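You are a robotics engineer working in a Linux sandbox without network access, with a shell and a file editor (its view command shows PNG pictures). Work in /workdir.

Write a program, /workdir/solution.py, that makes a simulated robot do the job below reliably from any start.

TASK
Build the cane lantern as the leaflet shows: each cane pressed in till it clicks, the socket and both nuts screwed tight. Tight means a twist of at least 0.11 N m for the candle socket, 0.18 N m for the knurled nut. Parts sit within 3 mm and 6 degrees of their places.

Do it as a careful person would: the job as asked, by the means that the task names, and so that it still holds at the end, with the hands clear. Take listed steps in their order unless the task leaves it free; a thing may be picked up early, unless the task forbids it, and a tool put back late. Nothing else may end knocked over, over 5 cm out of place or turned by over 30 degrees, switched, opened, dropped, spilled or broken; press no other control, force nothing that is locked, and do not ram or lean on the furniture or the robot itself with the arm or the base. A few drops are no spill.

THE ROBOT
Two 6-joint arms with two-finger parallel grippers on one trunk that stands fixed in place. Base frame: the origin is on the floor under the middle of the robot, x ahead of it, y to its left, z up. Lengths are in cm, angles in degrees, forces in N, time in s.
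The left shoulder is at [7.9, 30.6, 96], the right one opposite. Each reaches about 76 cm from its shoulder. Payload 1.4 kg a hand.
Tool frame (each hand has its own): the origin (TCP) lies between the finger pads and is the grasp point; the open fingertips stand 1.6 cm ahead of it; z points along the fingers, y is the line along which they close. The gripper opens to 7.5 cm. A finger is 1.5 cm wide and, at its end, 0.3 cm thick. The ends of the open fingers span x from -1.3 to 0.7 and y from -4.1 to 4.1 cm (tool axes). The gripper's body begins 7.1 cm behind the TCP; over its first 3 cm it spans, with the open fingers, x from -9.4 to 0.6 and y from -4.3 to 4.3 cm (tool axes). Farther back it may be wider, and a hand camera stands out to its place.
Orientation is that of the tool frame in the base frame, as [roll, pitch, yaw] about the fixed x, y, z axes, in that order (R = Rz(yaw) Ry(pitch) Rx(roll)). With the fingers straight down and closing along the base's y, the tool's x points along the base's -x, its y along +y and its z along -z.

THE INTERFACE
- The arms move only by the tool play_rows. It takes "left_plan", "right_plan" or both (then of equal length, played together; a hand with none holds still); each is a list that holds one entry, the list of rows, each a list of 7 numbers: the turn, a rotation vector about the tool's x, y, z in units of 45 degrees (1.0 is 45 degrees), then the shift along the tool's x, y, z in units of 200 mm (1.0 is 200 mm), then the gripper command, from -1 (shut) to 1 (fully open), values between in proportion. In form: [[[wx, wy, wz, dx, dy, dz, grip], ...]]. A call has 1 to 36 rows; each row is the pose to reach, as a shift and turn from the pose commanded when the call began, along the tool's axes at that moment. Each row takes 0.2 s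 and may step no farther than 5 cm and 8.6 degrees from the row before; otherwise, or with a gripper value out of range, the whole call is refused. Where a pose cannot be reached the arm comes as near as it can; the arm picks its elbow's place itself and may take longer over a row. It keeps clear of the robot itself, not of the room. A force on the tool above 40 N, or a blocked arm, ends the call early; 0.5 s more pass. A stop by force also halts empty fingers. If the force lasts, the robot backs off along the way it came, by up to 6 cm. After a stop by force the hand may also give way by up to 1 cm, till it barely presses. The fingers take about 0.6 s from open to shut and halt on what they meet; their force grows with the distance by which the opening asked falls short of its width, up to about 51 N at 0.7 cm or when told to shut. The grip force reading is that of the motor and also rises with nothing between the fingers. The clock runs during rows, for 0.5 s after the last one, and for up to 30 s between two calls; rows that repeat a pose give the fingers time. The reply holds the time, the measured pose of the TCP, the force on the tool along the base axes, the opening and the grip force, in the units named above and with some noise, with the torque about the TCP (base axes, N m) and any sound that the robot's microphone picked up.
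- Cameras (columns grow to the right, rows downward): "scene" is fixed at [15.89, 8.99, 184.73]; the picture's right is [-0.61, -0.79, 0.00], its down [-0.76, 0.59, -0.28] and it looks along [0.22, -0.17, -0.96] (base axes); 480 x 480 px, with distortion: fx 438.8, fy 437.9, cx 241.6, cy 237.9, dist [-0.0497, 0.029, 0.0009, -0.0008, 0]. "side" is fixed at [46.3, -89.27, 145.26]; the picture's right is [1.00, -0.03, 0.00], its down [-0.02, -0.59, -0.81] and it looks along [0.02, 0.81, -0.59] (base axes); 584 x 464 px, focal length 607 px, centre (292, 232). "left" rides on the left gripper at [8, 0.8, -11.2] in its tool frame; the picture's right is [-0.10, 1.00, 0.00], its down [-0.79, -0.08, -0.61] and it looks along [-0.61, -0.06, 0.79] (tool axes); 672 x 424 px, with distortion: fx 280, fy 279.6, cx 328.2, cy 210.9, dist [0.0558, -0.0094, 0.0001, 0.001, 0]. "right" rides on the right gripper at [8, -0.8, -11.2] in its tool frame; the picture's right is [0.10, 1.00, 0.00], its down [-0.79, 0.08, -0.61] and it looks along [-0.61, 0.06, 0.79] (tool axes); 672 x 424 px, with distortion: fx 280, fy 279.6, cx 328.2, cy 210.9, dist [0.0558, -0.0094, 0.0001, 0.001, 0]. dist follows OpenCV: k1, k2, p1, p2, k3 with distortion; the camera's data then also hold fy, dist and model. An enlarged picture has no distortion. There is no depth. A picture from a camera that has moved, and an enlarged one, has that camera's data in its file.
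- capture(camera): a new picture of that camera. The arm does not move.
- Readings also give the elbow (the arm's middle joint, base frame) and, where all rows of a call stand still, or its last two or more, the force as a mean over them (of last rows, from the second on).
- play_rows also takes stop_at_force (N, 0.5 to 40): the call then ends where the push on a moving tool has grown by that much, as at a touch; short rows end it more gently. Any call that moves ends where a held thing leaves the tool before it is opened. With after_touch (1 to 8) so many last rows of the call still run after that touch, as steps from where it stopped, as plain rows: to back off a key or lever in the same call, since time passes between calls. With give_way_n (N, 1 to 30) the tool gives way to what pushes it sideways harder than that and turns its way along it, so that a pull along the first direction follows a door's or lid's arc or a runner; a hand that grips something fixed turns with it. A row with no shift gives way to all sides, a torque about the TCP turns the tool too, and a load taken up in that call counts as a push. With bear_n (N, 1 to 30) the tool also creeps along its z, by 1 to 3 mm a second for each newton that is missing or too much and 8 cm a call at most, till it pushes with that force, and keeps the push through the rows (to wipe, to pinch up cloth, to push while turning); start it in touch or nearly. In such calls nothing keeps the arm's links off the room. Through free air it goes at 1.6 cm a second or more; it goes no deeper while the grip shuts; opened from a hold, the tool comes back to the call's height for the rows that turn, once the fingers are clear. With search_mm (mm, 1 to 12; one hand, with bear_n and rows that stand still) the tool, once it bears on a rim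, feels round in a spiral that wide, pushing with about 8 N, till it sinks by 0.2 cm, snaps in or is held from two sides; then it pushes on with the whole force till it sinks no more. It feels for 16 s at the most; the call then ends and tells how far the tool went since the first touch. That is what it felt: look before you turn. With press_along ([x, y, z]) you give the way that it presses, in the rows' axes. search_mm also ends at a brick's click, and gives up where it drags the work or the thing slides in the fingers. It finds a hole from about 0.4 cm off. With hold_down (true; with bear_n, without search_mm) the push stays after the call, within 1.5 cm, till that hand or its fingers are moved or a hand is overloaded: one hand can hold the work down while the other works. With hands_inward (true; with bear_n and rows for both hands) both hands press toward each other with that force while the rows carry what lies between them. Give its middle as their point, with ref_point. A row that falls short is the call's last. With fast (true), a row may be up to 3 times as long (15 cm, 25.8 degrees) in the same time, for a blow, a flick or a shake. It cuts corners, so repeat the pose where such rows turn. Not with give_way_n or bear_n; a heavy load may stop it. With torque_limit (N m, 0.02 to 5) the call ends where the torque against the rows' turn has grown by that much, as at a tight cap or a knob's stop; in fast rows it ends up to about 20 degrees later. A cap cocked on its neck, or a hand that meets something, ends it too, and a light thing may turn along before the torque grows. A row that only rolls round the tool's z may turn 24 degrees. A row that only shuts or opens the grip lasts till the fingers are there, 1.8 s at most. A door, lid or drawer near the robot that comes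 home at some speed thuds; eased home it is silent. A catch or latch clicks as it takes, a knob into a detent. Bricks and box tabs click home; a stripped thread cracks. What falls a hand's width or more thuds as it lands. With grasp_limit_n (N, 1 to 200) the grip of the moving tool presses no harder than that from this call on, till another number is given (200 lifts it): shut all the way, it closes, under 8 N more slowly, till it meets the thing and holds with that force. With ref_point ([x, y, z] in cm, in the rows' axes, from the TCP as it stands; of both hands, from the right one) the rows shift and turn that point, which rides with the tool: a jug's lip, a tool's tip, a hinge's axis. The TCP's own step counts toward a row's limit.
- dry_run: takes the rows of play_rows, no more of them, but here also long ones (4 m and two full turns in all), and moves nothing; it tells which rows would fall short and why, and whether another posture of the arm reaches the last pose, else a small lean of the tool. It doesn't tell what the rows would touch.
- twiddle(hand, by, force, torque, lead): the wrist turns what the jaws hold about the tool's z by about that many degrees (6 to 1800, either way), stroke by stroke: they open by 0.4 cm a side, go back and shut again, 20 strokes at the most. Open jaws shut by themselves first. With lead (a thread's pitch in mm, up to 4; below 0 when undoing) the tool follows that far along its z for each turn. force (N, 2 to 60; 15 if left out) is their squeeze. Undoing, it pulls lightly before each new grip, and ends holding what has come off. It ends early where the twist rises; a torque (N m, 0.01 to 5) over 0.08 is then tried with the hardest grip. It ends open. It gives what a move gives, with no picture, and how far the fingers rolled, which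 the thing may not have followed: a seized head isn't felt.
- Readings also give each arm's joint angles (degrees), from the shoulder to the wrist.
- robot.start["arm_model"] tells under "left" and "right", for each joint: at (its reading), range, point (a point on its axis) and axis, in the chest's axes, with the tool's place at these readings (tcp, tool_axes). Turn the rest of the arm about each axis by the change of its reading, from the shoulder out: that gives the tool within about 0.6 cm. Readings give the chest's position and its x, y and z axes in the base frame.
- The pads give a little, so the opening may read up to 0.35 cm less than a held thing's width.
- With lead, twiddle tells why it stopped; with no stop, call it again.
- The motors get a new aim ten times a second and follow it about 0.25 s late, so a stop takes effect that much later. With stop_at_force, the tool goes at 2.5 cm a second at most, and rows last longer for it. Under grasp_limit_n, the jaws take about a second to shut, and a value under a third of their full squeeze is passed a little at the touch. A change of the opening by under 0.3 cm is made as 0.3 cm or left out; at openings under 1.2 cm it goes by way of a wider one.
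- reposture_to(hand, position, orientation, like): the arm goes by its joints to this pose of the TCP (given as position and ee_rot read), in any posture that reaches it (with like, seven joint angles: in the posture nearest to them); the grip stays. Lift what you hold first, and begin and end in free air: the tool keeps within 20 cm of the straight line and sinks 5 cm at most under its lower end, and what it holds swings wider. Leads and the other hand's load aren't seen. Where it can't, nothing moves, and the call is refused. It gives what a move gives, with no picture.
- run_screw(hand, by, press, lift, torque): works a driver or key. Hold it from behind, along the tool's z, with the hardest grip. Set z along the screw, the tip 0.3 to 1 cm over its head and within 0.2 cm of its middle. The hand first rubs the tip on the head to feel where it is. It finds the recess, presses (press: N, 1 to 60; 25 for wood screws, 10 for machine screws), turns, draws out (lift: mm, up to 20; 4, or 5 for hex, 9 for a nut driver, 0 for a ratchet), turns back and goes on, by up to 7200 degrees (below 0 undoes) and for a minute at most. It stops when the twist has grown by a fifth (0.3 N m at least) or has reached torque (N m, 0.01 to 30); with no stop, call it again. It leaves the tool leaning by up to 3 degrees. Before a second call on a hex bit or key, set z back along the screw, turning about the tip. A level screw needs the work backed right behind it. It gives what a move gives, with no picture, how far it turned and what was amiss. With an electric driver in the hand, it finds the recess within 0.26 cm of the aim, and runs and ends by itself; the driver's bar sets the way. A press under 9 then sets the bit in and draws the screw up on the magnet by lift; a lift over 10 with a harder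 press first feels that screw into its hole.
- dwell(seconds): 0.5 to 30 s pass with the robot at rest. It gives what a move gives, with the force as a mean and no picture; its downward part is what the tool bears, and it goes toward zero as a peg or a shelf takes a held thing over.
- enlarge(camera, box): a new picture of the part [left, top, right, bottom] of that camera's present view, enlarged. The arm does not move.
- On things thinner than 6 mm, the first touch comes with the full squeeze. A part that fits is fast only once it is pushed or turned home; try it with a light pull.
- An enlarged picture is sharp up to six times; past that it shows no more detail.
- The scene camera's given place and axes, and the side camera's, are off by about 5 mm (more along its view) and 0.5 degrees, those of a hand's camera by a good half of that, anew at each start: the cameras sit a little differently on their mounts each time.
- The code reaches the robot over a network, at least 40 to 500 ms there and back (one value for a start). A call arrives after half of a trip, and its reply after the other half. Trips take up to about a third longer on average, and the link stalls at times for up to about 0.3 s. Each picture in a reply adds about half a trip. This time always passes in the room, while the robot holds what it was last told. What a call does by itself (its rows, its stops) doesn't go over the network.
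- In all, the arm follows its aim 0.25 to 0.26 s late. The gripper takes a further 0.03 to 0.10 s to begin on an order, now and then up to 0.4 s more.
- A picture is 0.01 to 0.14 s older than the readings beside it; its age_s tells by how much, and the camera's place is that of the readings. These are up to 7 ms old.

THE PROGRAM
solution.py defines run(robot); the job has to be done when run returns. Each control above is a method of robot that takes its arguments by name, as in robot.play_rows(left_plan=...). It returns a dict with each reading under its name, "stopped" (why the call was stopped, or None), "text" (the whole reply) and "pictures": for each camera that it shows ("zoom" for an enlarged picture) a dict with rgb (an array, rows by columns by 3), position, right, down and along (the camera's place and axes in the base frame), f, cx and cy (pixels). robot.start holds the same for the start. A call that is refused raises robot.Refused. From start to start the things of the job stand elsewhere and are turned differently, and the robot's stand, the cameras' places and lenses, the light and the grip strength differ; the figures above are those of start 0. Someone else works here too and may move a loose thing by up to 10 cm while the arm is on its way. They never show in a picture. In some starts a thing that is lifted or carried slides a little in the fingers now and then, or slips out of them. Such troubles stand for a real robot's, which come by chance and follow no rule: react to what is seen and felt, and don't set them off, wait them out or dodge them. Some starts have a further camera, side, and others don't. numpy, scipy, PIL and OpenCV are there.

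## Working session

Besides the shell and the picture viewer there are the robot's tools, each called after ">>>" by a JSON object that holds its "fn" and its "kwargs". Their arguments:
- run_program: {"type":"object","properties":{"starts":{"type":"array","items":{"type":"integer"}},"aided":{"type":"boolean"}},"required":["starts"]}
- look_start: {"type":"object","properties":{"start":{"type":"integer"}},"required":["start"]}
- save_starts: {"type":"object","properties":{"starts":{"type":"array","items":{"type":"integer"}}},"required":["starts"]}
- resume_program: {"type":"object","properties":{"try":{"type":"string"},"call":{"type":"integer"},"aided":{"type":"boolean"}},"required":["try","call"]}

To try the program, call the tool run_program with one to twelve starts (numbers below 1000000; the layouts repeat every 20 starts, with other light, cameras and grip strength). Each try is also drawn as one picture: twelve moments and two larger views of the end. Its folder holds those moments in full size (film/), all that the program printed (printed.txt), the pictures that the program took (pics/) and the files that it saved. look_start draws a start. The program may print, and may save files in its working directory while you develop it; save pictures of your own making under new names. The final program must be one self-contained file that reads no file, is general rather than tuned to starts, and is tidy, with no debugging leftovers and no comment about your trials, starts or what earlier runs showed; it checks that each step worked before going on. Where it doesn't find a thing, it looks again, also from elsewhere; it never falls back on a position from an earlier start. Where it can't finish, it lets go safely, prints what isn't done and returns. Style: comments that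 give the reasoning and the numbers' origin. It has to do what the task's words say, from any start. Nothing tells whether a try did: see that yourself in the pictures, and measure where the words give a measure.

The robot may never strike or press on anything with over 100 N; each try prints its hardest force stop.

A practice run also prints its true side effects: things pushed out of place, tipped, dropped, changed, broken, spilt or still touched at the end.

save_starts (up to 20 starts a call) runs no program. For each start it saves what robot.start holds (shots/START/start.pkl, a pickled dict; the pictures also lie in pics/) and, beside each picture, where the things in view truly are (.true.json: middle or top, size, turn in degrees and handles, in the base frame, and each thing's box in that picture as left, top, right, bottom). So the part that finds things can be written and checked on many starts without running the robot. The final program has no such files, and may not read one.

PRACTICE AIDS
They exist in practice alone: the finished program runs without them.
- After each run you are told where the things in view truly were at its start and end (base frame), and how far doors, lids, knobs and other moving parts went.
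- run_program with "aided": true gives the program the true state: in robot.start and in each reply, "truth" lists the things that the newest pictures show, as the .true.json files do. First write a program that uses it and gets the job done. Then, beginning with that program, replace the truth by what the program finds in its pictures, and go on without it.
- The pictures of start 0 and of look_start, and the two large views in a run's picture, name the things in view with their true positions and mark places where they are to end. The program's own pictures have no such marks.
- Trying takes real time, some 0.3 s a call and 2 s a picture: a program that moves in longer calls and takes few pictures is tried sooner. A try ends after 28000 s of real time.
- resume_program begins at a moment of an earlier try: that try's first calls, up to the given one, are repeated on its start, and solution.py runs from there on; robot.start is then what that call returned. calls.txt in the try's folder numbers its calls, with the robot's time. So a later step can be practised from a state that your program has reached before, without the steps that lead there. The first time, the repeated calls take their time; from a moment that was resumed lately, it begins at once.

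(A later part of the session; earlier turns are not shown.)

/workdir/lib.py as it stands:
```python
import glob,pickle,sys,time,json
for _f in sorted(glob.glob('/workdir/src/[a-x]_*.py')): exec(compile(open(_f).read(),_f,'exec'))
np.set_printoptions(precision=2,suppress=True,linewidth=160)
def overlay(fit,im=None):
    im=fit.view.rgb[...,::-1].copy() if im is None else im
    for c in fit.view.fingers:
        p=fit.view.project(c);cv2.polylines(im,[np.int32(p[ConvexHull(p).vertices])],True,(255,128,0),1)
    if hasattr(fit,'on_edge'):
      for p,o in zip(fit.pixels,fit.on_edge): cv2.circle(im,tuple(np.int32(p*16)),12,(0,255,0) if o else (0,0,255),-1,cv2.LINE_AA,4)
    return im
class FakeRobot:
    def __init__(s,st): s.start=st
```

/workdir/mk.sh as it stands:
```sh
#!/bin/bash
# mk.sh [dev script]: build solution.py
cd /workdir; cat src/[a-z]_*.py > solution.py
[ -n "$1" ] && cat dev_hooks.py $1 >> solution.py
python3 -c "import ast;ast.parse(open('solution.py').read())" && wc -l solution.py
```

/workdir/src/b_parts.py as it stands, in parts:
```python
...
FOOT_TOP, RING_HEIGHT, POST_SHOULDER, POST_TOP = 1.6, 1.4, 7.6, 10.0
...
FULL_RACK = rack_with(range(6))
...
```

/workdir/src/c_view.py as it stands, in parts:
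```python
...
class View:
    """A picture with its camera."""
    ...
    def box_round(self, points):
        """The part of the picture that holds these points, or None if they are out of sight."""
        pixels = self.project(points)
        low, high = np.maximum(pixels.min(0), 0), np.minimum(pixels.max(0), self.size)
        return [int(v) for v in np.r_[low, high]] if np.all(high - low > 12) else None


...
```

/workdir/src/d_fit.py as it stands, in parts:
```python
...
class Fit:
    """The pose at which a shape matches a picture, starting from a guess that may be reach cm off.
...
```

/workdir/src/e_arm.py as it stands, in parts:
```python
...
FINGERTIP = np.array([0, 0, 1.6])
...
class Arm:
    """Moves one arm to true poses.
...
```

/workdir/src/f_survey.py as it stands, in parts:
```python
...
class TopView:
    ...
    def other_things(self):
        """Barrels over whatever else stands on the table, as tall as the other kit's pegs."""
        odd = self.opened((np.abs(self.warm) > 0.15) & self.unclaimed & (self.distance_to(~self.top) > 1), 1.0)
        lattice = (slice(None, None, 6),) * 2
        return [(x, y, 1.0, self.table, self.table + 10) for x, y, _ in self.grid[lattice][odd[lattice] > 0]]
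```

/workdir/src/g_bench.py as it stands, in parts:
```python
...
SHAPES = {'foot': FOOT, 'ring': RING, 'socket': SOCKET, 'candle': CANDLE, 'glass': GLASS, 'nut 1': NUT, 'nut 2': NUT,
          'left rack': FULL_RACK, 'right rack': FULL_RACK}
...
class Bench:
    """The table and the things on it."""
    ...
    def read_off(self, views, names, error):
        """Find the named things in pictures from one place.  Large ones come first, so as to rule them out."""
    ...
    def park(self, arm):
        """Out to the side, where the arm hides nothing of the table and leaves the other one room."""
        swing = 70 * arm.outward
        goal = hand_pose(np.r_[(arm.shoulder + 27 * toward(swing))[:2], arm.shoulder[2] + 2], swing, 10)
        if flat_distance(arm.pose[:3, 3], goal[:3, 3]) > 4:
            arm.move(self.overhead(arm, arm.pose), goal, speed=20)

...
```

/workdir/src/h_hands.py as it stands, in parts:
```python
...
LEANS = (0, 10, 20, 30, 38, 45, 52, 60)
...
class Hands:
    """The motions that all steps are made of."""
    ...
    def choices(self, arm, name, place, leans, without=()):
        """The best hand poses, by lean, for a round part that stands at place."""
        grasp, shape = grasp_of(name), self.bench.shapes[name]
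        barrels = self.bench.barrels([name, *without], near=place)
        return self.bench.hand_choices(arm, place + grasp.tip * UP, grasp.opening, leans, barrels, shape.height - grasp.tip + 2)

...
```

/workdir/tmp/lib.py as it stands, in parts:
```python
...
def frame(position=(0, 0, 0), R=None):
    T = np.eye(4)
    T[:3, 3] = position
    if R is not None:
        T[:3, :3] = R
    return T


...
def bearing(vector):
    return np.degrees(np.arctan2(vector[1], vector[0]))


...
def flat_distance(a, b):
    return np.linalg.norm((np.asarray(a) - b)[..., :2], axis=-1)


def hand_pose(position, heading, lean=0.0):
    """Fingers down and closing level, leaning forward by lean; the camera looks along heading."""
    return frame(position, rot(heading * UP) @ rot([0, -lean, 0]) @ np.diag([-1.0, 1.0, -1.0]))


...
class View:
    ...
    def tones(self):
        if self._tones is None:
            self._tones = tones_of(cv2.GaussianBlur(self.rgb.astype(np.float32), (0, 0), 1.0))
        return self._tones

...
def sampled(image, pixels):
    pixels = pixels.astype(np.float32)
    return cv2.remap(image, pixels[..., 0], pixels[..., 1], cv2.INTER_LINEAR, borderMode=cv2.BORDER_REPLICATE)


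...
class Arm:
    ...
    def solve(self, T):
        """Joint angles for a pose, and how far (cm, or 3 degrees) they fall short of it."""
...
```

```bash
cd /workdir
ls -d runs/008*; cat t9.py dev_tiles.py
```

```text
runs/008_start10
runs/008_start13
runs/008_start14
runs/008_start16
runs/008_start17
runs/008_start18
runs/008_start19
runs/008_start2
runs/008_start3
runs/008_start4
runs/008_start6
runs/008_start7
from lib import *
ims=[]
for k in (2,3,4,6,7,10,13,14,16,17,18,19):
    t0=time.time();pics=pickle.load(open(f'runs/008_start{k}/tiles.pkl','rb'))
    T=TopView([View(p) for p in pics],74,[[6,30,0],[6,-30,0]]);sc=[]
    ob=T.best
    def best(score,least,*a):
        s=np.where(T.unclaimed,cv2.GaussianBlur(score,(0,0),1),-9);r=ob(score,least,*a);s2=np.where(T.unclaimed,s,-9)
        if r is not None:s2[flat_distance(T.grid,r[:3,3])<9]=-9
        sc.append('%.2g/%.2g'%(s.max(),s2.max())+(str(np.int32(T.grid.reshape(-1,3)[s2.argmax()][:2])) if len(sc)>5 else ''));return r
    T.best=best
    R=dict(rl=T.rack(1),rr=T.rack(-1),foot=T.foot(FOOT),ring=T.ring());T.leave_out_leaflets()
    R.update(socket=T.brass_disc(SOCKET,1.),n1=T.brass_disc(NUT,.8),n2=T.brass_disc(NUT,.8),candle=T.candle(),glass=T.glass())
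    tr={}
    for f in glob.glob(f'shots/{k}/pics/*.true.json'):
        j=json.load(open(f));j=j if isinstance(j,list) else [v for v in j.values() if isinstance(v,list)][0]
        for t in j: tr[t['name']]=t
    e=lambda a,b:None if R[a] is None or b not in tr else np.round(R[a][:2,3]-tr[b]['centre'][:2],1).tolist()
    print(k,' '.join(sc[4:]),'\n   ',e('foot','lantern foot'),round(wrapped(bearing(R['foot'][:,0])-tr['lantern foot']['yaw'],180)),e('ring','lantern ring'),e('socket','candle socket'),e('candle','short candle'),e('glass','lantern glass'),round(time.time()-t0,1))
    im=cv2.resize(cv2.imread(f'tmp/mos{k}.png'),None,fx=.4,fy=.4,interpolation=cv2.INTER_AREA)
    m=cv2.resize(T.unclaimed[:300,20:-20][::-1,::-1].astype(np.uint8),im.shape[1::-1]);im[m==0]//=2
    for n,p in R.items():
        if p is not None: cv2.putText(im,n[0],(int((65-p[1,3])*3.2)-4,int((90-p[0,3])*3.2)+4),0,.45,(0,0,255),1)
    ims.append(im)
cv2.imwrite('tmp/m.png',np.vstack([np.hstack(ims[i:i+3]) for i in range(0,12,3)]))
import pickle
def run(robot):
    arms=[Arm(robot,s) for s in('left','right')]
    for a in arms: a.park()
    full=robot.capture(camera='scene')['pictures']['scene'];v=View(full);out=[full]
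    for x in(22,53):
        for y in(-62,-31,0,31):
            box=v.box_round([[x+i,y+j,75] for i in(0,31) for j in(0,31)])
            if box: out.append(robot.enlarge(camera='scene',box=box)['pictures']['zoom'])
    pickle.dump(out,open('tiles.pkl','wb'))
```

```bash
cd /workdir; cat > x8.py <<'EOF'
@dev_run
def run(robot):
    arms=[Arm(robot,s) for s in('right','left')];b=Bench(robot,arms)
    for a in arms:b.park(a)
    whole=robot.capture(camera='scene')['pictures']['scene'];v=View(whole)
    corners=np.array([[0,0,0],[0,33,0],[33,0,0],[33,33,0]])
    boxes=[v.box_round(corners+[x,y,74]) for x in(20,53) for y in(-66,-33,0,33)]
    pickle.dump([whole]+[robot.enlarge(camera='scene',box=x)['pictures']['zoom'] for x in boxes if x],open('tiles.pkl','wb'))
EOF
./mk.sh x8.py
```

```text
1240 solution.py
```

>>> {"fn": "run_program", "kwargs": {"starts": [0,1,5,8,9,11,12,15]}}

```text
start 0: the program ran to its end; ended at 10 s after 11 calls; force stops 0; side effects: none; picture: runs/018_start0/film.png
truly, at the start (base frame, cm): lantern foot middle [51.2, -14.7, 79.0], turned 93.0 degrees; short candle middle [34.9, -6.6, 75.9], turned 107.0 degrees; lantern glass middle [35.3, -20.3, 77.8], turned 59.0 degrees; lantern ring middle [50.6, 6.3, 74.7], turned -74.0 degrees; candle socket middle [61.5, -27.8, 75.5], turned -55.0 degrees; lantern cane middle [39.5, 23.0, 78.7], turned -90.0 degrees; lantern cane middle [43.3, 23.0, 78.7], turned -90.0 degrees; lantern cane middle [47.1, 23.0, 78.7], turned -90.0 degrees; lantern cane middle [50.9, 23.0, 78.7], turned -90.0 degrees; lantern cane middle [54.7, 23.0, 78.7], turned -90.0 degrees; lantern cane middle [58.5, 23.0, 78.7], turned -90.0 degrees; lantern cane middle [39.5, -39.0, 78.7],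 turned -90.0 degrees; lantern cane middle [43.3, -39.0, 78.7], turned -90.0 degrees; lantern cane middle [47.1, -39.0, 78.7], turned -90.0 degrees; lantern cane middle [50.9, -39.0, 78.7], turned -90.0 degrees; lantern cane middle [54.7, -39.0, 78.7], turned -90.0 degrees
truly, at the end (base frame, cm): lantern foot middle [51.2, -14.7, 79.0], turned 93.0 degrees; short candle middle [34.9, -6.6, 75.9], turned 107.0 degrees; lantern glass middle [35.3, -20.3, 77.8], turned 59.0 degrees; lantern ring middle [50.6, 6.3, 74.7], turned -74.0 degrees; candle socket middle [61.5, -27.8, 75.5], turned -55.0 degrees; lantern cane middle [39.5, 23.0, 78.7], turned -90.0 degrees; lantern cane middle [43.3, 23.0, 78.7], turned -90.0 degrees; lantern cane middle [47.1, 23.0, 78.7], turned -90.0 degrees; lantern cane middle [50.9, 23.0, 78.7], turned -90.0 degrees; lantern cane middle [54.7, 23.0, 78.7], turned -90.0 degrees; lantern cane middle [58.5, 23.0, 78.7], turned -90.0 degrees; lantern cane middle [39.5, -39.0, 78.7], turned -90.0 degrees; lantern cane middle [43.3, -39.0, 78.7], turned -90.0 degrees; lantern cane middle [47.1, -39.0, 78.7], turned -90.0 degrees; lantern cane middle [50.9, -39.0, 78.7], turned -90.0 degrees; lantern cane middle [54.7, -39.0, 78.7], turned -90.0 degrees

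start 1: the program ran to its end; ended at 9 s after 11 calls; force stops 0; side effects: none; picture: runs/018_start1/film.png
truly, at the start (base frame, cm): lantern foot middle [51.3, -3.6, 79.0], turned -24.0 degrees; short candle middle [57.0, -22.1, 75.9], turned 54.0 degrees; lantern glass middle [67.4, -5.3, 77.8], turned 1.0 degrees; lantern ring middle [45.5, 20.4, 74.7], turned -178.0 degrees; candle socket middle [34.7, -16.7, 75.5], turned -163.0 degrees; lantern cane middle [39.5, 33.0, 78.7], turned -90.0 degrees; lantern cane middle [43.3, 33.0, 78.7], turned -90.0 degrees; lantern cane middle [47.1, 33.0, 78.7], turned -90.0 degrees; lantern cane middle [50.9, 33.0, 78.7], turned -90.0 degrees; lantern cane middle [54.7, 33.0, 78.7], turned -90.0 degrees; lantern cane middle [58.5, 33.0, 78.7], turned -90.0 degrees; lantern cane middle [39.5, -29.0, 78.7], turned -90.0 degrees; lantern cane middle [43.3, -29.0, 78.7], turned -90.0 degrees; lantern cane middle [47.1, -29.0, 78.7], turned -90.0 degrees; lantern cane middle [50.9, -29.0, 78.7], turned -90.0 degrees; lantern cane middle [54.7, -29.0, 78.7], turned -90.0 degrees
truly, at the end (base frame, cm): lantern foot middle [51.3, -3.6, 79.0], turned -24.0 degrees; short candle middle [57.0, -22.1, 75.9], turned 54.0 degrees; lantern glass middle [67.4, -5.3, 77.8], turned 1.0 degrees; lantern ring middle [45.5, 20.4, 74.7], turned -178.0 degrees; candle socket middle [34.7, -16.7, 75.5], turned -163.0 degrees; lantern cane middle [39.5, 33.0, 78.7], turned -90.0 degrees; lantern cane middle [43.3, 33.0, 78.7], turned -90.0 degrees; lantern cane middle [47.1, 33.0, 78.7], turned -90.0 degrees; lantern cane middle [50.9, 33.0, 78.7], turned -90.0 degrees; lantern cane middle [54.7, 33.0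, 78.7], turned -90.0 degrees; lantern cane middle [58.5, 33.0, 78.7], turned -90.0 degrees; lantern cane middle [39.5, -29.0, 78.7], turned -90.0 degrees; lantern cane middle [43.3, -29.0, 78.7], turned -90.0 degrees; lantern cane middle [47.1, -29.0, 78.7], turned -90.0 degrees; lantern cane middle [50.9, -29.0, 78.7], turned -90.0 degrees; lantern cane middle [54.7, -29.0, 78.7], turned -90.0 degrees

start 5: the program ran to its end; ended at 11 s after 11 calls; force stops 0; side effects: none; picture: runs/018_start5/film.png
truly, at the start (base frame, cm): lantern foot middle [52.9, 0.9, 79.0], turned -93.0 degrees; short candle middle [58.4, -22.6, 75.9], turned 48.0 degrees; lantern glass middle [48.3, -12.7, 77.8], turned -12.0 degrees; lantern ring middle [42.7, 20.9, 74.7], turned -84.0 degrees; candle socket middle [37.7, 5.9, 75.5], turned -76.0 degrees; lantern cane middle [39.5, 33.0, 78.7], turned -90.0 degrees; lantern cane middle [43.3, 33.0, 78.7], turned -90.0 degrees; lantern cane middle [47.1, 33.0, 78.7], turned -90.0 degrees; lantern cane middle [50.9, 33.0, 78.7], turned -90.0 degrees; lantern cane middle [54.7, 33.0, 78.7], turned -90.0 degrees; lantern cane middle [58.5, 33.0, 78.7], turned -90.0 degrees; lantern cane middle [39.5, -29.0, 78.7], turned -90.0 degrees; lantern cane middle [43.3, -29.0, 78.7], turned -90.0 degrees; lantern cane middle [47.1, -29.0, 78.7], turned -90.0 degrees; lantern cane middle [50.9, -29.0, 78.7], turned -90.0 degrees; lantern cane middle [54.7, -29.0, 78.7], turned -90.0 degrees
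truly, at the end (base frame, cm): lantern foot middle [52.9, 0.9, 79.0], turned -93.0 degrees; short candle middle [58.4, -22.6, 75.9], turned 48.0 degrees; lantern glass middle [48.3, -12.7, 77.8], turned -12.0 degrees; lantern ring middle [42.7, 20.9, 74.7], turned -84.0 degrees; candle socket middle [37.7, 5.9, 75.5], turned -76.0 degrees; lantern cane middle [39.5, 33.0, 78.7], turned -90.0 degrees; lantern cane middle [43.3, 33.0, 78.7], turned -90.0 degrees; lantern cane middle [47.1, 33.0, 78.7], turned -90.0 degrees; lantern cane middle [50.9, 33.0, 78.7], turned -90.0 degrees; lantern cane middle [54.7, 33.0, 78.7], turned -90.0 degrees; lantern cane middle [58.5, 33.0, 78.7], turned -90.0 degrees; lantern cane middle [39.5, -29.0, 78.7], turned -90.0 degrees; lantern cane middle [43.3, -29.0, 78.7], turned -90.0 degrees; lantern cane middle [47.1, -29.0, 78.7], turned -90.0 degrees; lantern cane middle [50.9, -29.0, 78.7], turned -90.0 degrees; lantern cane middle [54.7, -29.0, 78.7], turned -90.0 degrees

start 8: the program ran to its end; ended at 15 s after 11 calls; force stops 0; side effects: none; picture: runs/018_start8/film.png
truly, at the start (base frame, cm): lantern foot middle [47.6, -6.7, 79.0], turned 90.0 degrees; short candle middle [44.2, -23.9, 75.9], turned 68.0 degrees; lantern glass middle [62.5, -21.3, 77.8], turned 66.0 degrees; lantern ring middle [41.6, 14.9, 74.7], turned -77.0 degrees; candle socket middle [36.9, -23.8, 75.5], turned 134.0 degrees; lantern cane middle [39.5, 28.0, 78.7], turned -90.0 degrees; lantern cane middle [43.3, 28.0, 78.7], turned -90.0 degrees; lantern cane middle [47.1, 28.0, 78.7], turned -90.0 degrees; lantern cane middle [50.9, 28.0, 78.7], turned -90.0 degrees; lantern cane middle [54.7, 28.0,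 78.7], turned -90.0 degrees; lantern cane middle [58.5, 28.0, 78.7], turned -90.0 degrees; lantern cane middle [39.5, -34.0, 78.7], turned -90.0 degrees; lantern cane middle [43.3, -34.0, 78.7], turned -90.0 degrees; lantern cane middle [47.1, -34.0, 78.7], turned -90.0 degrees; lantern cane middle [50.9, -34.0, 78.7], turned -90.0 degrees; lantern cane middle [54.7, -34.0, 78.7], turned -90.0 degrees
truly, at the end (base frame, cm): lantern foot middle [47.6, -6.7, 79.0], turned 90.0 degrees; short candle middle [44.2, -23.9, 75.9], turned 68.0 degrees; lantern glass middle [62.5, -21.3, 77.8], turned 66.0 degrees; lantern ring middle [41.6, 14.9, 74.7], turned -77.0 degrees; candle socket middle [36.9, -23.8, 75.5], turned 134.0 degrees; lantern cane middle [39.5, 28.0, 78.7], turned -90.0 degrees; lantern cane middle [43.3, 28.0, 78.7], turned -90.0 degrees; lantern cane middle [47.1, 28.0, 78.7], turned -90.0 degrees; lantern cane middle [50.9, 28.0, 78.7], turned -90.0 degrees; lantern cane middle [54.7, 28.0, 78.7], turned -90.0 degrees; lantern cane middle [58.5, 28.0, 78.7], turned -90.0 degrees; lantern cane middle [39.5, -34.0, 78.7], turned -90.0 degrees; lantern cane middle [43.3, -34.0, 78.7], turned -90.0 degrees; lantern cane middle [47.1, -34.0, 78.7], turned -90.0 degrees; lantern cane middle [50.9, -34.0, 78.7], turned -90.0 degrees; lantern cane middle [54.7, -34.0, 78.7], turned -90.0 degrees

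start 9: the program ran to its end; ended at 11 s after 11 calls; force stops 0; side effects: none; picture: runs/018_start9/film.png
truly, at the start (base frame, cm): lantern foot middle [49.0, -5.1, 79.0], turned -78.0 degrees; short candle middle [41.1, -25.1, 75.9], turned -176.0 degrees; lantern glass middle [64.1, 2.7, 77.8], turned -30.0 degrees; lantern ring middle [43.0, 15.0, 74.7], turned -90.0 degrees; candle socket middle [54.3, -20.6, 75.5], turned -34.0 degrees; lantern cane middle [39.5, 28.0, 78.7], turned -90.0 degrees; lantern cane middle [43.3, 28.0, 78.7], turned -90.0 degrees; lantern cane middle [47.1, 28.0, 78.7], turned -90.0 degrees; lantern cane middle [50.9, 28.0, 78.7], turned -90.0 degrees; lantern cane middle [54.7, 28.0, 78.7], turned -90.0 degrees; lantern cane middle [58.5, 28.0, 78.7], turned -90.0 degrees; lantern cane middle [39.5, -34.0, 78.7], turned -90.0 degrees; lantern cane middle [43.3, -34.0, 78.7], turned -90.0 degrees; lantern cane middle [47.1, -34.0, 78.7], turned -90.0 degrees; lantern cane middle [50.9, -34.0, 78.7], turned -90.0 degrees; lantern cane middle [54.7, -34.0, 78.7], turned -90.0 degrees
truly, at the end (base frame, cm): lantern foot middle [49.0, -5.1, 79.0], turned -78.0 degrees; short candle middle [41.1, -25.1, 75.9], turned -176.0 degrees; lantern glass middle [64.1, 2.7, 77.8], turned -30.0 degrees; lantern ring middle [43.0, 15.0, 74.7], turned -90.0 degrees; candle socket middle [54.3, -20.6, 75.5], turned -34.0 degrees; lantern cane middle [39.5, 28.0, 78.7], turned -90.0 degrees; lantern cane middle [43.3, 28.0, 78.7], turned -90.0 degrees; lantern cane middle [47.1, 28.0, 78.7], turned -90.0 degrees; lantern cane middle [50.9, 28.0, 78.7], turned -90.0 degrees; lantern cane middle [54.7, 28.0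, 78.7], turned -90.0 degrees; lantern cane middle [58.5, 28.0, 78.7], turned -90.0 degrees; lantern cane middle [39.5, -34.0, 78.7], turned -90.0 degrees; lantern cane middle [43.3, -34.0, 78.7], turned -90.0 degrees; lantern cane middle [47.1, -34.0, 78.7], turned -90.0 degrees; lantern cane middle [50.9, -34.0, 78.7], turned -90.0 degrees; lantern cane middle [54.7, -34.0, 78.7], turned -90.0 degrees

start 11: the program ran to its end; ended at 10 s after 11 calls; force stops 0; side effects: none; picture: runs/018_start11/film.png
truly, at the start (base frame, cm): lantern foot middle [53.9, 2.4, 79.0], turned -88.0 degrees; short candle middle [67.3, 2.4, 75.9], turned 14.0 degrees; lantern glass middle [51.9, -35.3, 77.8], turned -154.0 degrees; lantern ring middle [41.2, 21.8, 74.7], turned -89.0 degrees; candle socket middle [49.3, -14.7, 75.5], turned -66.0 degrees; lantern cane middle [39.5, 33.0, 78.7], turned -90.0 degrees; lantern cane middle [43.3, 33.0, 78.7], turned -90.0 degrees; lantern cane middle [47.1, 33.0, 78.7], turned -90.0 degrees; lantern cane middle [50.9, 33.0, 78.7], turned -90.0 degrees; lantern cane middle [54.7, 33.0, 78.7], turned -90.0 degrees; lantern cane middle [58.5, 33.0, 78.7], turned -90.0 degrees; lantern cane middle [39.5, -29.0, 78.7], turned -90.0 degrees; lantern cane middle [43.3, -29.0, 78.7], turned -90.0 degrees; lantern cane middle [47.1, -29.0, 78.7], turned -90.0 degrees; lantern cane middle [50.9, -29.0, 78.7], turned -90.0 degrees; lantern cane middle [54.7, -29.0, 78.7], turned -90.0 degrees
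truly, at the end (base frame, cm): lantern foot middle [53.9, 2.4, 79.0], turned -88.0 degrees; short candle middle [67.3, 2.4, 75.9], turned 14.0 degrees; lantern glass middle [51.9, -35.3, 77.8], turned -154.0 degrees; lantern ring middle [41.2, 21.8, 74.7], turned -89.0 degrees; candle socket middle [49.3, -14.7, 75.5], turned -66.0 degrees; lantern cane middle [39.5, 33.0, 78.7], turned -90.0 degrees; lantern cane middle [43.3, 33.0, 78.7], turned -90.0 degrees; lantern cane middle [47.1, 33.0, 78.7], turned -90.0 degrees; lantern cane middle [50.9, 33.0, 78.7], turned -90.0 degrees; lantern cane middle [54.7, 33.0, 78.7], turned -90.0 degrees; lantern cane middle [58.5, 33.0, 78.7], turned -90.0 degrees; lantern cane middle [39.5, -29.0, 78.7], turned -90.0 degrees; lantern cane middle [43.3, -29.0, 78.7], turned -90.0 degrees; lantern cane middle [47.1, -29.0, 78.7], turned -90.0 degrees; lantern cane middle [50.9, -29.0, 78.7], turned -90.0 degrees; lantern cane middle [54.7, -29.0, 78.7], turned -90.0 degrees

start 12: the program ran to its end; ended at 10 s after 11 calls; force stops 0; side effects: none; picture: runs/018_start12/film.png
truly, at the start (base frame, cm): lantern foot middle [53.4, -2.8, 79.0], turned -178.0 degrees; short candle middle [49.9, -25.8, 75.9], turned 125.0 degrees; lantern glass middle [38.1, -20.3, 77.8], turned -146.0 degrees; lantern ring middle [46.1, 16.3, 74.7], turned -84.0 degrees; candle socket middle [50.1, -18.9, 75.5], turned 53.0 degrees; lantern cane middle [34.5, 28.0, 78.7], turned -90.0 degrees; lantern cane middle [38.3, 28.0, 78.7], turned -90.0 degrees; lantern cane middle [42.1, 28.0, 78.7], turned -90.0 degrees; lantern cane middle [45.9, 28.0, 78.7], turned -90.0 degrees; lantern cane middle [49.7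, 28.0, 78.7], turned -90.0 degrees; lantern cane middle [53.5, 28.0, 78.7], turned -90.0 degrees; lantern cane middle [34.5, -34.0, 78.7], turned -90.0 degrees; lantern cane middle [38.3, -34.0, 78.7], turned -90.0 degrees; lantern cane middle [42.1, -34.0, 78.7], turned -90.0 degrees; lantern cane middle [45.9, -34.0, 78.7], turned -90.0 degrees; lantern cane middle [49.7, -34.0, 78.7], turned -90.0 degrees
truly, at the end (base frame, cm): lantern foot middle [53.4, -2.8, 79.0], turned -178.0 degrees; short candle middle [49.9, -25.8, 75.9], turned 125.0 degrees; lantern glass middle [38.1, -20.3, 77.8], turned -146.0 degrees; lantern ring middle [46.1, 16.3, 74.7], turned -84.0 degrees; candle socket middle [50.1, -18.9, 75.5], turned 53.0 degrees; lantern cane middle [34.5, 28.0, 78.7], turned -90.0 degrees; lantern cane middle [38.3, 28.0, 78.7], turned -90.0 degrees; lantern cane middle [42.1, 28.0, 78.7], turned -90.0 degrees; lantern cane middle [45.9, 28.0, 78.7], turned -90.0 degrees; lantern cane middle [49.7, 28.0, 78.7], turned -90.0 degrees; lantern cane middle [53.5, 28.0, 78.7], turned -90.0 degrees; lantern cane middle [34.5, -34.0, 78.7], turned -90.0 degrees; lantern cane middle [38.3, -34.0, 78.7], turned -90.0 degrees; lantern cane middle [42.1, -34.0, 78.7], turned -90.0 degrees; lantern cane middle [45.9, -34.0, 78.7], turned -90.0 degrees; lantern cane middle [49.7, -34.0, 78.7], turned -90.0 degrees

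start 15: the program ran to its end; ended at 11 s after 11 calls; force stops 0; side effects: none; picture: runs/018_start15/film.png
truly, at the start (base frame, cm): lantern foot middle [45.6, 2.1, 79.0], turned -86.0 degrees; short candle middle [57.8, -1.1, 75.9], turned -176.0 degrees; lantern glass middle [63.0, -8.2, 77.8], turned 113.0 degrees; lantern ring middle [44.0, 20.0, 74.7], turned -90.0 degrees; candle socket middle [54.0, -18.3, 75.5], turned 49.0 degrees; lantern cane middle [39.5, 33.0, 78.7], turned -90.0 degrees; lantern cane middle [43.3, 33.0, 78.7], turned -90.0 degrees; lantern cane middle [47.1, 33.0, 78.7], turned -90.0 degrees; lantern cane middle [50.9, 33.0, 78.7], turned -90.0 degrees; lantern cane middle [54.7, 33.0, 78.7], turned -90.0 degrees; lantern cane middle [58.5, 33.0, 78.7], turned -90.0 degrees; lantern cane middle [39.5, -29.0, 78.7], turned -90.0 degrees; lantern cane middle [43.3, -29.0, 78.7], turned -90.0 degrees; lantern cane middle [47.1, -29.0, 78.7], turned -90.0 degrees; lantern cane middle [50.9, -29.0, 78.7], turned -90.0 degrees; lantern cane middle [54.7, -29.0, 78.7], turned -90.0 degrees
truly, at the end (base frame, cm): lantern foot middle [45.6, 2.1, 79.0], turned -86.0 degrees; short candle middle [57.8, -1.1, 75.9], turned -176.0 degrees; lantern glass middle [63.0, -8.2, 77.8], turned 113.0 degrees; lantern ring middle [44.0, 20.0, 74.7], turned -90.0 degrees; candle socket middle [54.0, -18.3, 75.5], turned 49.0 degrees; lantern cane middle [39.5, 33.0, 78.7], turned -90.0 degrees; lantern cane middle [43.3, 33.0, 78.7], turned -90.0 degrees; lantern cane middle [47.1, 33.0, 78.7], turned -90.0 degrees; lantern cane middle [50.9, 33.0, 78.7], turned -90.0 degrees; lantern cane middle [54.7, 33.0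, 78.7], turned -90.0 degrees; lantern cane middle [58.5, 33.0, 78.7], turned -90.0 degrees; lantern cane middle [39.5, -29.0, 78.7], turned -90.0 degrees; lantern cane middle [43.3, -29.0, 78.7], turned -90.0 degrees; lantern cane middle [47.1, -29.0, 78.7], turned -90.0 degrees; lantern cane middle [50.9, -29.0, 78.7], turned -90.0 degrees; lantern cane middle [54.7, -29.0, 78.7], turned -90.0 degrees
```

```bash
cd /workdir; cat > t17.py <<'EOF'
from lib import *
out={}
for k in range(20):
    f=glob.glob(f'runs/0[01]8_start{k}/tiles.pkl')[0];pics=pickle.load(open(f,'rb'));st=pickle.load(open(f'shots/{k}/start.pkl','rb'))
    arms=[Arm(FakeRobot(st),s) for s in('right','left')];b=Bench(None,arms)
    top,found=b.read_off([View(p) for p in pics],list(SHAPES),np.zeros(3));b.poses=found;b.top_view=top;b.others=top.other_things()
    tr={}
    for f in glob.glob(f'shots/{k}/pics/*.true.json'):
        j=json.load(open(f));j=j if isinstance(j,list) else [v for v in j.values() if isinstance(v,list)][0]
        for t in j: tr[t['name']]=t
    nm={'foot':'lantern foot','ring':'lantern ring','socket':'candle socket','candle':'short candle','glass':'lantern glass'}
    err={n:found[n][:2,3]-tr[t]['centre'][:2] for n,t in nm.items() if n in found and t in tr}
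    e=(err['foot']+err['ring'])/2
    for n in found: found[n][:2,3]-=e
    out[k]=(found,top.top,top.grid,b.others)
    d=lambda n:min(flat_distance(found[n][:3,3],a.shoulder) for a in arms)
    print(k,'miss',[n for n in SHAPES if n not in found],'err %.1f'%max(np.linalg.norm(v-e) for v in err.values()),' '.join('%s(%.0f,%.0f|%.0f)'%(n[:3]+n[-1],*found[n][:2,3],d(n)) for n in found if n!='right rack'),len(b.others))
pickle.dump(out,open('tmp/layouts.pkl','wb'))
EOF
python3 t17.py
```

```text
0 miss [] err 0.6 lefk(49,23|43) foot(51,-15|48) ring(51,6|50) soct(61,-27|55) nut1(70,18|65) nut2(64,21|58) cane(35,-7|37) glas(35,-20|31) 398
1 miss [] err 0.8 lefk(50,33|44) foot(51,-4|52) ring(45,21|41) soct(35,-16|32) nut1(68,34|62) nut2(66,3|66) cane(57,-23|52) glas(68,-6|67) 254
2 miss [] err 0.6 lefk(49,33|43) foot(53,1|55) ring(38,22|33) soct(50,-13|47) nut1(37,4|40) nut2(56,17|52) cane(48,-39|43) glas(78,-25|72) 237
3 miss [] err 0.4 lefk(44,23|39) foot(51,-12|48) ring(44,10|43) soct(31,-22|26) nut1(52,31|46) nut2(37,-6|40) cane(29,-8|31) glas(48,-30|42) 204
4 miss [] err 0.5 lefk(44,43|41) foot(51,5|51) ring(38,28|32) soct(37,-29|31) nut1(62,33|56) nut2(54,56|55) cane(34,9|35) glas(60,-30|54) 168
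5 miss [] err 0.4 lefk(50,33|44) foot(53,1|55) ring(43,21|38) soct(37,6|39) nut1(45,41|40) nut2(65,-4|65) cane(58,-23|53) glas(48,-13|45) 336
6 miss [] err 0.6 lefk(49,28|43) foot(60,-16|56) ring(57,12|54) soct(39,-4|42) nut1(64,34|58) nut2(34,3|39) cane(46,-14|43) glas(39,-44|36) 260
7 miss [] err 0.4 lefk(49,43|45) foot(63,-4|63) ring(48,28|42) soct(39,2|43) nut1(65,26|59) nut2(31,21|27) cane(42,-11|41) glas(42,-29|36) 199
8 miss [] err 0.7 lefk(50,28|44) foot(48,-7|48) ring(42,15|39) soct(37,-23|31) nut1(56,20|51) nut2(34,3|39) cane(44,-24|39) glas(63,-22|58) 182
9 miss [] err 0.7 lefk(49,28|43) foot(49,-5|50) ring(43,15|40) soct(54,-20|49) nut1(55,13|52) nut2(65,-15|61) cane(42,-25|36) glas(64,3|64) 232
10 miss [] err 0.4 lefk(44,23|39) foot(53,-13|50) ring(43,10|42) soct(31,-18|28) nut1(38,-16|35) nut2(42,30|36) cane(68,-30|62) glas(62,4|62) 287
11 miss [] err 0.9 lefk(49,33|43) foot(54,2|55) ring(41,22|36) soct(50,-15|46) nut1(38,4|41) nut2(68,13|64) cane(68,3|68) glas(53,-36|47) 161
12 miss [] err 0.4 lefk(45,28|39) foot(53,-3|55) ring(46,16|42) soct(50,-19|45) nut1(51,34|46) nut2(34,20|29) cane(50,-26|44) glas(38,-20|33) 282
13 miss [] err 0.6 lefk(39,43|35) foot(36,12|35) ring(34,30|28) soct(30,-9|32) nut1(50,12|48) nut2(54,42|50) cane(53,-19|48) glas(57,-28|51) 265
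14 miss [] err 0.7 lefk(54,23|48) foot(54,-9|52) ring(50,10|49) soct(46,-49|44) nut1(69,-17|64) nut2(48,31|42) cane(49,-26|43) glas(73,-5|72) 161
15 miss [] err 0.5 lefk(49,33|43) foot(46,2|49) ring(44,20|39) soct(54,-18|49) nut1(62,27|56) nut2(75,37|70) cane(58,-1|59) glas(63,-8|61) 222
16 miss [] err 0.2 lefk(54,23|49) foot(55,-14|52) ring(49,9|48) soct(40,-24|35) nut1(68,-22|63) nut2(76,22|70) cane(53,-48|50) glas(56,-30|50) 219
17 miss [] err 0.2 lefk(49,33|43) foot(48,1|51) ring(42,21|38) soct(37,-14|35) nut1(65,-10|62) nut2(35,-6|37) cane(72,7|70) glas(51,-18|47) 287
18 miss [] err 0.6 lefk(55,38|49) foot(48,4|49) ring(47,24|41) soct(51,-15|47) nut1(76,34|70) nut2(59,32|53) cane(59,-34|53) glas(68,2|69) 222
19 miss [] err 0.3 lefk(39,43|36) foot(51,9|50) ring(37,31|31) soct(57,-13|53) nut1(52,48|49) nut2(63,39|57) cane(28,-24|22) glas(28,18|25) 199
```

```bash
cd /workdir; cat > t18.py <<'EOF'
from lib import *
L=pickle.load(open('tmp/layouts.pkl','rb'));st=pickle.load(open('shots/0/start.pkl','rb'));arms=[Arm(FakeRobot(st),s) for s in('right','left')]
a=arms[1];print(a.limits.T)
for z,lean in((.6,45),(.6,50),(.6,53),(2.4,56),(2.4,60),(5.4,60),(5.4,68)):
    print(z,lean,[(r,round(a.solve(T)[0][2]) if a.solve(T)[1]<.05 else '-') for r in range(66,77) for T in [hand_pose([6+r,30,74+z],0,lean)@frame(-FINGERTIP)]],a.solve(hand_pose([76,30,74+z],0,lean)@frame(-FINGERTIP))[0])
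for k in range(20):
    b=Bench(None,arms);b.poses,_,_,b.others=L[k];h=Hands(b);o=[]
    for n in('socket','candle','glass','nut 1','nut 2'):
        c=[(v[0],a.side[0],l) for a in arms for l,v in h.choices(a,n,b.poses[n][:3,3],LEANS).items()]
        o.append('%s:%s'%(n[0],'NONE' if not c else '%s%d/%.1f'%(*min(c)[1:],min(c)[0])+'('+str(min(x[2] for x in c))+')'))
    print(k,*o)
EOF
time python3 t18.py
```

```text
[[-148.  -88.    2.  -88.    2. -118.]
 [ 173.  118.  175.   88.  178.  118.]]
0.6 45 [(66, 51), (67, 43), (68, 32), (69, '-'), (70, '-'), (71, '-'), (72, '-'), (73, '-'), (74, '-'), (75, '-'), (76, '-')] [-0.02 91.01 12.1  31.73 90.    0.  ]
0.6 50 [(66, 62), (67, 56), (68, 49), (69, 41), (70, 29), (71, '-'), (72, '-'), (73, '-'), (74, '-'), (75, '-'), (76, '-')] [-0.02 84.54 28.52 16.94 90.    0.  ]
0.6 53 [(66, 67), (67, 61), (68, 56), (69, 49), (70, 41), (71, 28), (72, '-'), (73, '-'), (74, '-'), (75, '-'), (76, '-')] [-0.02 79.72 40.59  6.69 90.    0.  ]
2.4 56 [(66, 71), (67, 67), (68, 61), (69, 56), (70, 49), (71, 41), (72, 28), (73, '-'), (74, '-'), (75, '-'), (76, '-')] [-0.02 74.74 48.9   0.36 90.    0.  ]
2.4 60 [(66, 76), (67, 72), (68, 67), (69, 62), (70, 57), (71, 50), (72, 42), (73, 31), (74, '-'), (75, '-'), (76, '-')] [-0.02 72.69 56.51 -9.21 90.    0.  ]
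5.4 60 [(66, 77), (67, 73), (68, 68), (69, 63), (70, 57), (71, 51), (72, 43), (73, 32), (74, '-'), (75, '-'), (76, '-')] [-0.02 68.85 57.07 -5.91 90.    0.  ]
5.4 68 [(66, 85), (67, 81), (68, 77), (69, 73), (70, 68), (71, 63), (72, 57), (73, 51), (74, 43), (75, 32), (76, '-')] [ -0.02  67.22  67.97 -23.19  90.     0.  ]
0 s:r20/0.0(20) c:l10/0.0(0) g:l30/0.0(0) n:l45/1.8(38) n:l30/3.5(30)
1 s:l20/0.0(0) c:r20/0.2(0) g:r52/0.0(45) n:l38/1.7(38) n:l45/1.6(45)
2 s:l38/0.0(0) c:r0/0.0(0) g:r60/0.5(60) n:r0/0.3(0) n:l10/0.5(0)
3 s:l30/0.0(0) c:l0/0.0(0) g:r0/0.0(0) n:l0/0.3(0) n:r0/0.3(0)
4 s:r0/0.0(0) c:l0/0.0(0) g:r20/0.0(20) n:l20/0.8(20) n:l38/3.6(30)
5 s:l0/0.0(0) c:r20/0.0(20) g:l38/0.0(0) n:l10/0.5(0) n:r45/1.8(38)
6 s:l10/0.0(0) c:l30/0.0(0) g:r0/0.0(0) n:l30/1.3(30) n:l0/0.3(0)
7 s:l0/0.0(0) c:l20/0.0(0) g:r0/0.0(0) n:l30/1.1(30) n:l0/0.3(0)
8 s:l38/0.0(0) c:l45/0.0(0) g:r30/0.0(30) n:l10/0.5(0) n:l0/0.3(0)
9 s:r10/0.0(0) c:l45/0.0(0) g:l45/0.0(38) n:l10/0.8(0) n:r30/1.1(30)
10 s:l20/0.0(0) c:r38/0.0(30) g:l38/0.0(38) n:r10/0.5(0) n:l0/0.3(0)
11 s:l38/0.0(0) c:l52/0.6(45) g:r10/0.3(0) n:l0/0.3(0) n:l38/1.5(38)
12 s:l45/0.0(0) c:r0/0.0(0) g:l38/0.0(0) n:l0/0.3(0) n:l0/0.3(0)
13 s:l10/0.0(0) c:r10/0.3(0) g:r20/0.0(0) n:l10/0.5(0) n:l10/0.5(0)
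14 s:r0/0.0(0) c:r0/0.0(0) g:r60/0.0(60) n:r38/1.3(38) n:l0/0.3(0)
15 s:r10/0.0(0) c:r38/0.0(30) g:l52/0.0(38) n:l20/1.0(20) n:l52/2.9(52)
16 s:l45/0.0(0) c:r10/0.0(0) g:r10/0.0(0) n:r38/1.3(38) n:NONE
17 s:l20/0.0(0) c:l60/0.1(52) g:l45/0.0(0) n:r38/1.6(38) n:l0/0.3(0)
18 s:l38/0.0(0) c:r20/0.0(20) g:l52/0.0(52) n:NONE n:l20/0.8(20)
19 s:l45/0.0(20) c:l60/1.4(0) g:l0/0.0(0) n:l10/0.5(0) n:l30/1.1(30)
real	1m5.586s
user	1m5.588s
sys	0m0.180s
```

```bash
cd /workdir; cat > t19.py <<'EOF'
from lib import *
P=pickle.load(open('runs/014_start0/parts.pkl','rb'));ims=[]
for i in(12,13,15,20):
    n,Pz,pic,pose,fing=P[i];v=View(pic,pose);v.fingers=fing
    f=Fit(v,FULL_RACK,Pz,[1.5,1.5,.3,.3,.3,2],2);print(f.support,f.pose[:3,3],bearing(f.pose[:,0]));ims.append(overlay(f))
cv2.imwrite('tmp/m.png',np.vstack([np.hstack(ims[i:i+2]) for i in(0,2)]))
EOF
python3 t19.py
```

```text
0.5911764705882353 [ 49.14 -39.8   73.84] -1.0481587542786208
0.8488664987405542 [ 49.32 -39.66  73.75] -0.7425063468235944
0.6497695852534562 [ 49.28 -39.73  73.71] -1.0590823444323472
0.7103274559193955 [50.24 22.74 73.59] -0.9480245511552725
```

View /workdir/tmp/m.png

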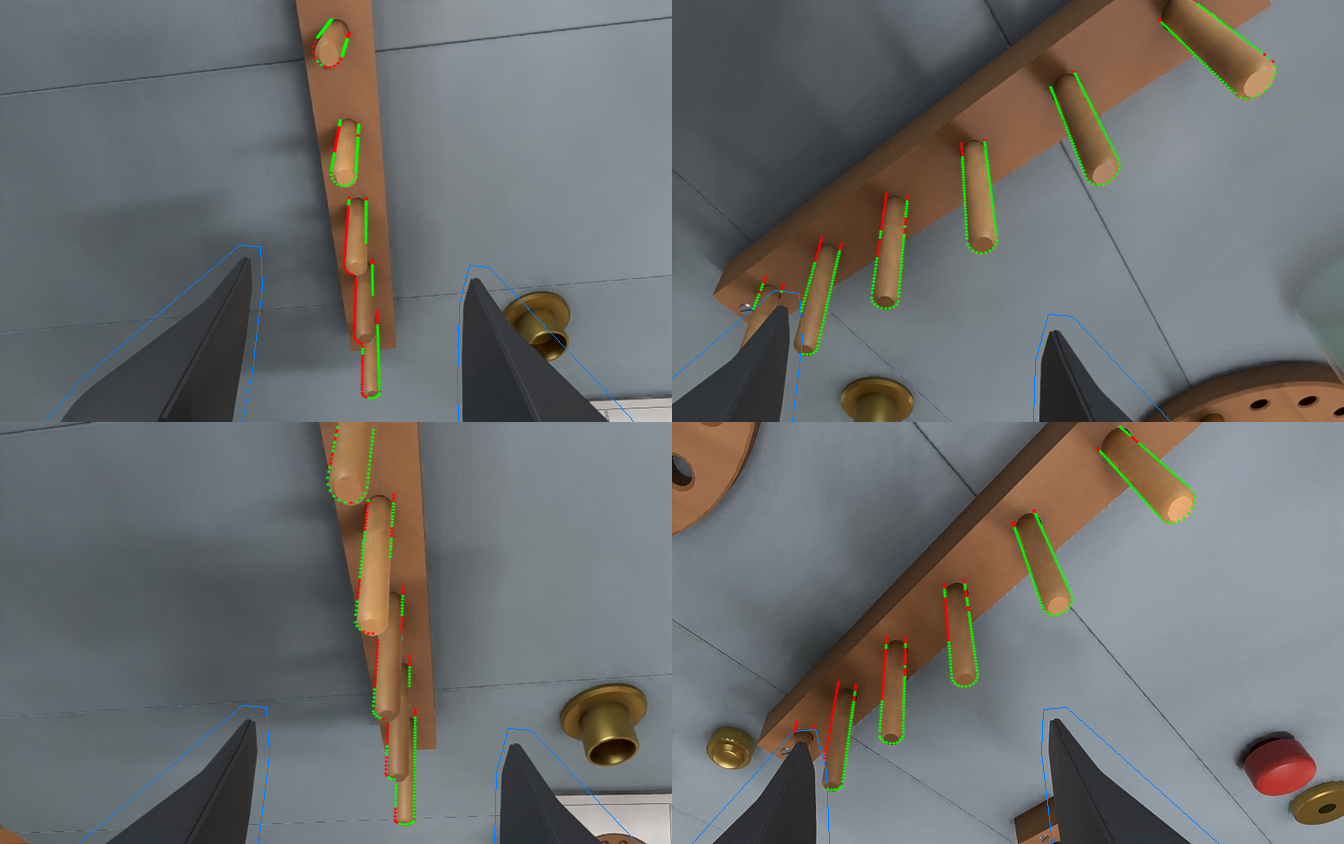

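```bash
cd /workdir; cat > t19.py <<'EOF'
from lib import *
P=pickle.load(open('runs/014_start0/parts.pkl','rb'));ims=[]
for i in(13,15,20):
    n,Pz,pic,pose,fing=P[i];v=View(pic,pose);v.fingers=fing
    f=Fit(v,FULL_RACK,Pz,[1.5,1.5,.3,.3,.3,2],2)
    ins=sampled(v.tones,(f.pixels-3*f.normals)[None])[0];out=sampled(v.tones,(f.pixels+3*f.normals)[None])[0];w=out[:,0]>.6
    for m in(w,~w): print(i,m.sum(),ins[m].mean(0),out[m].mean(0),np.percentile((ins-out)[m],[10,50,90],axis=0).T.round(3).tolist())
    if i!=13: ims.append(np.hstack([np.uint8(np.clip(128+(v.tones@m-np.median(v.tones@m))*110,0,255)) for m in([.8,5,0],[0,12,0])]))
cv2.imwrite('tmp/m.png',np.vstack(ims))
EOF
python3 t19.py
```

```text
13 128 [0.69 0.05 4.6 ] [ 0.69 -0.    4.44] [[-0.09, -0.009, 0.066], [0.008, 0.054, 0.082], [-0.061, 0.21, 0.332]]
13 269 [0.69 0.05 4.73] [ 0.16 -0.01  4.77] [[0.108, 0.659, 0.786], [0.035, 0.052, 0.082], [-0.476, 0.046, 0.272]]
15 136 [0.72 0.04 4.81] [0.7  0.   4.63] [[-0.08, 0.018, 0.143], [0.019, 0.045, 0.064], [-0.118, 0.158, 0.487]]
15 81 [0.61 0.04 4.93] [0.   0.01 4.73] [[0.397, 0.64, 0.787], [0.013, 0.034, 0.064], [-0.074, 0.024, 0.71]]
20 211 [0.79 0.03 4.53] [0.74 0.   4.54] [[-0.093, 0.045, 0.219], [0.002, 0.03, 0.062], [-0.227, -0.02, 0.232]]
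20 186 [0.73 0.04 4.81] [-0.02  0.    4.83] [[0.66, 0.785, 0.864], [0.028, 0.04, 0.055], [-0.269, -0.025, 0.209]]
```

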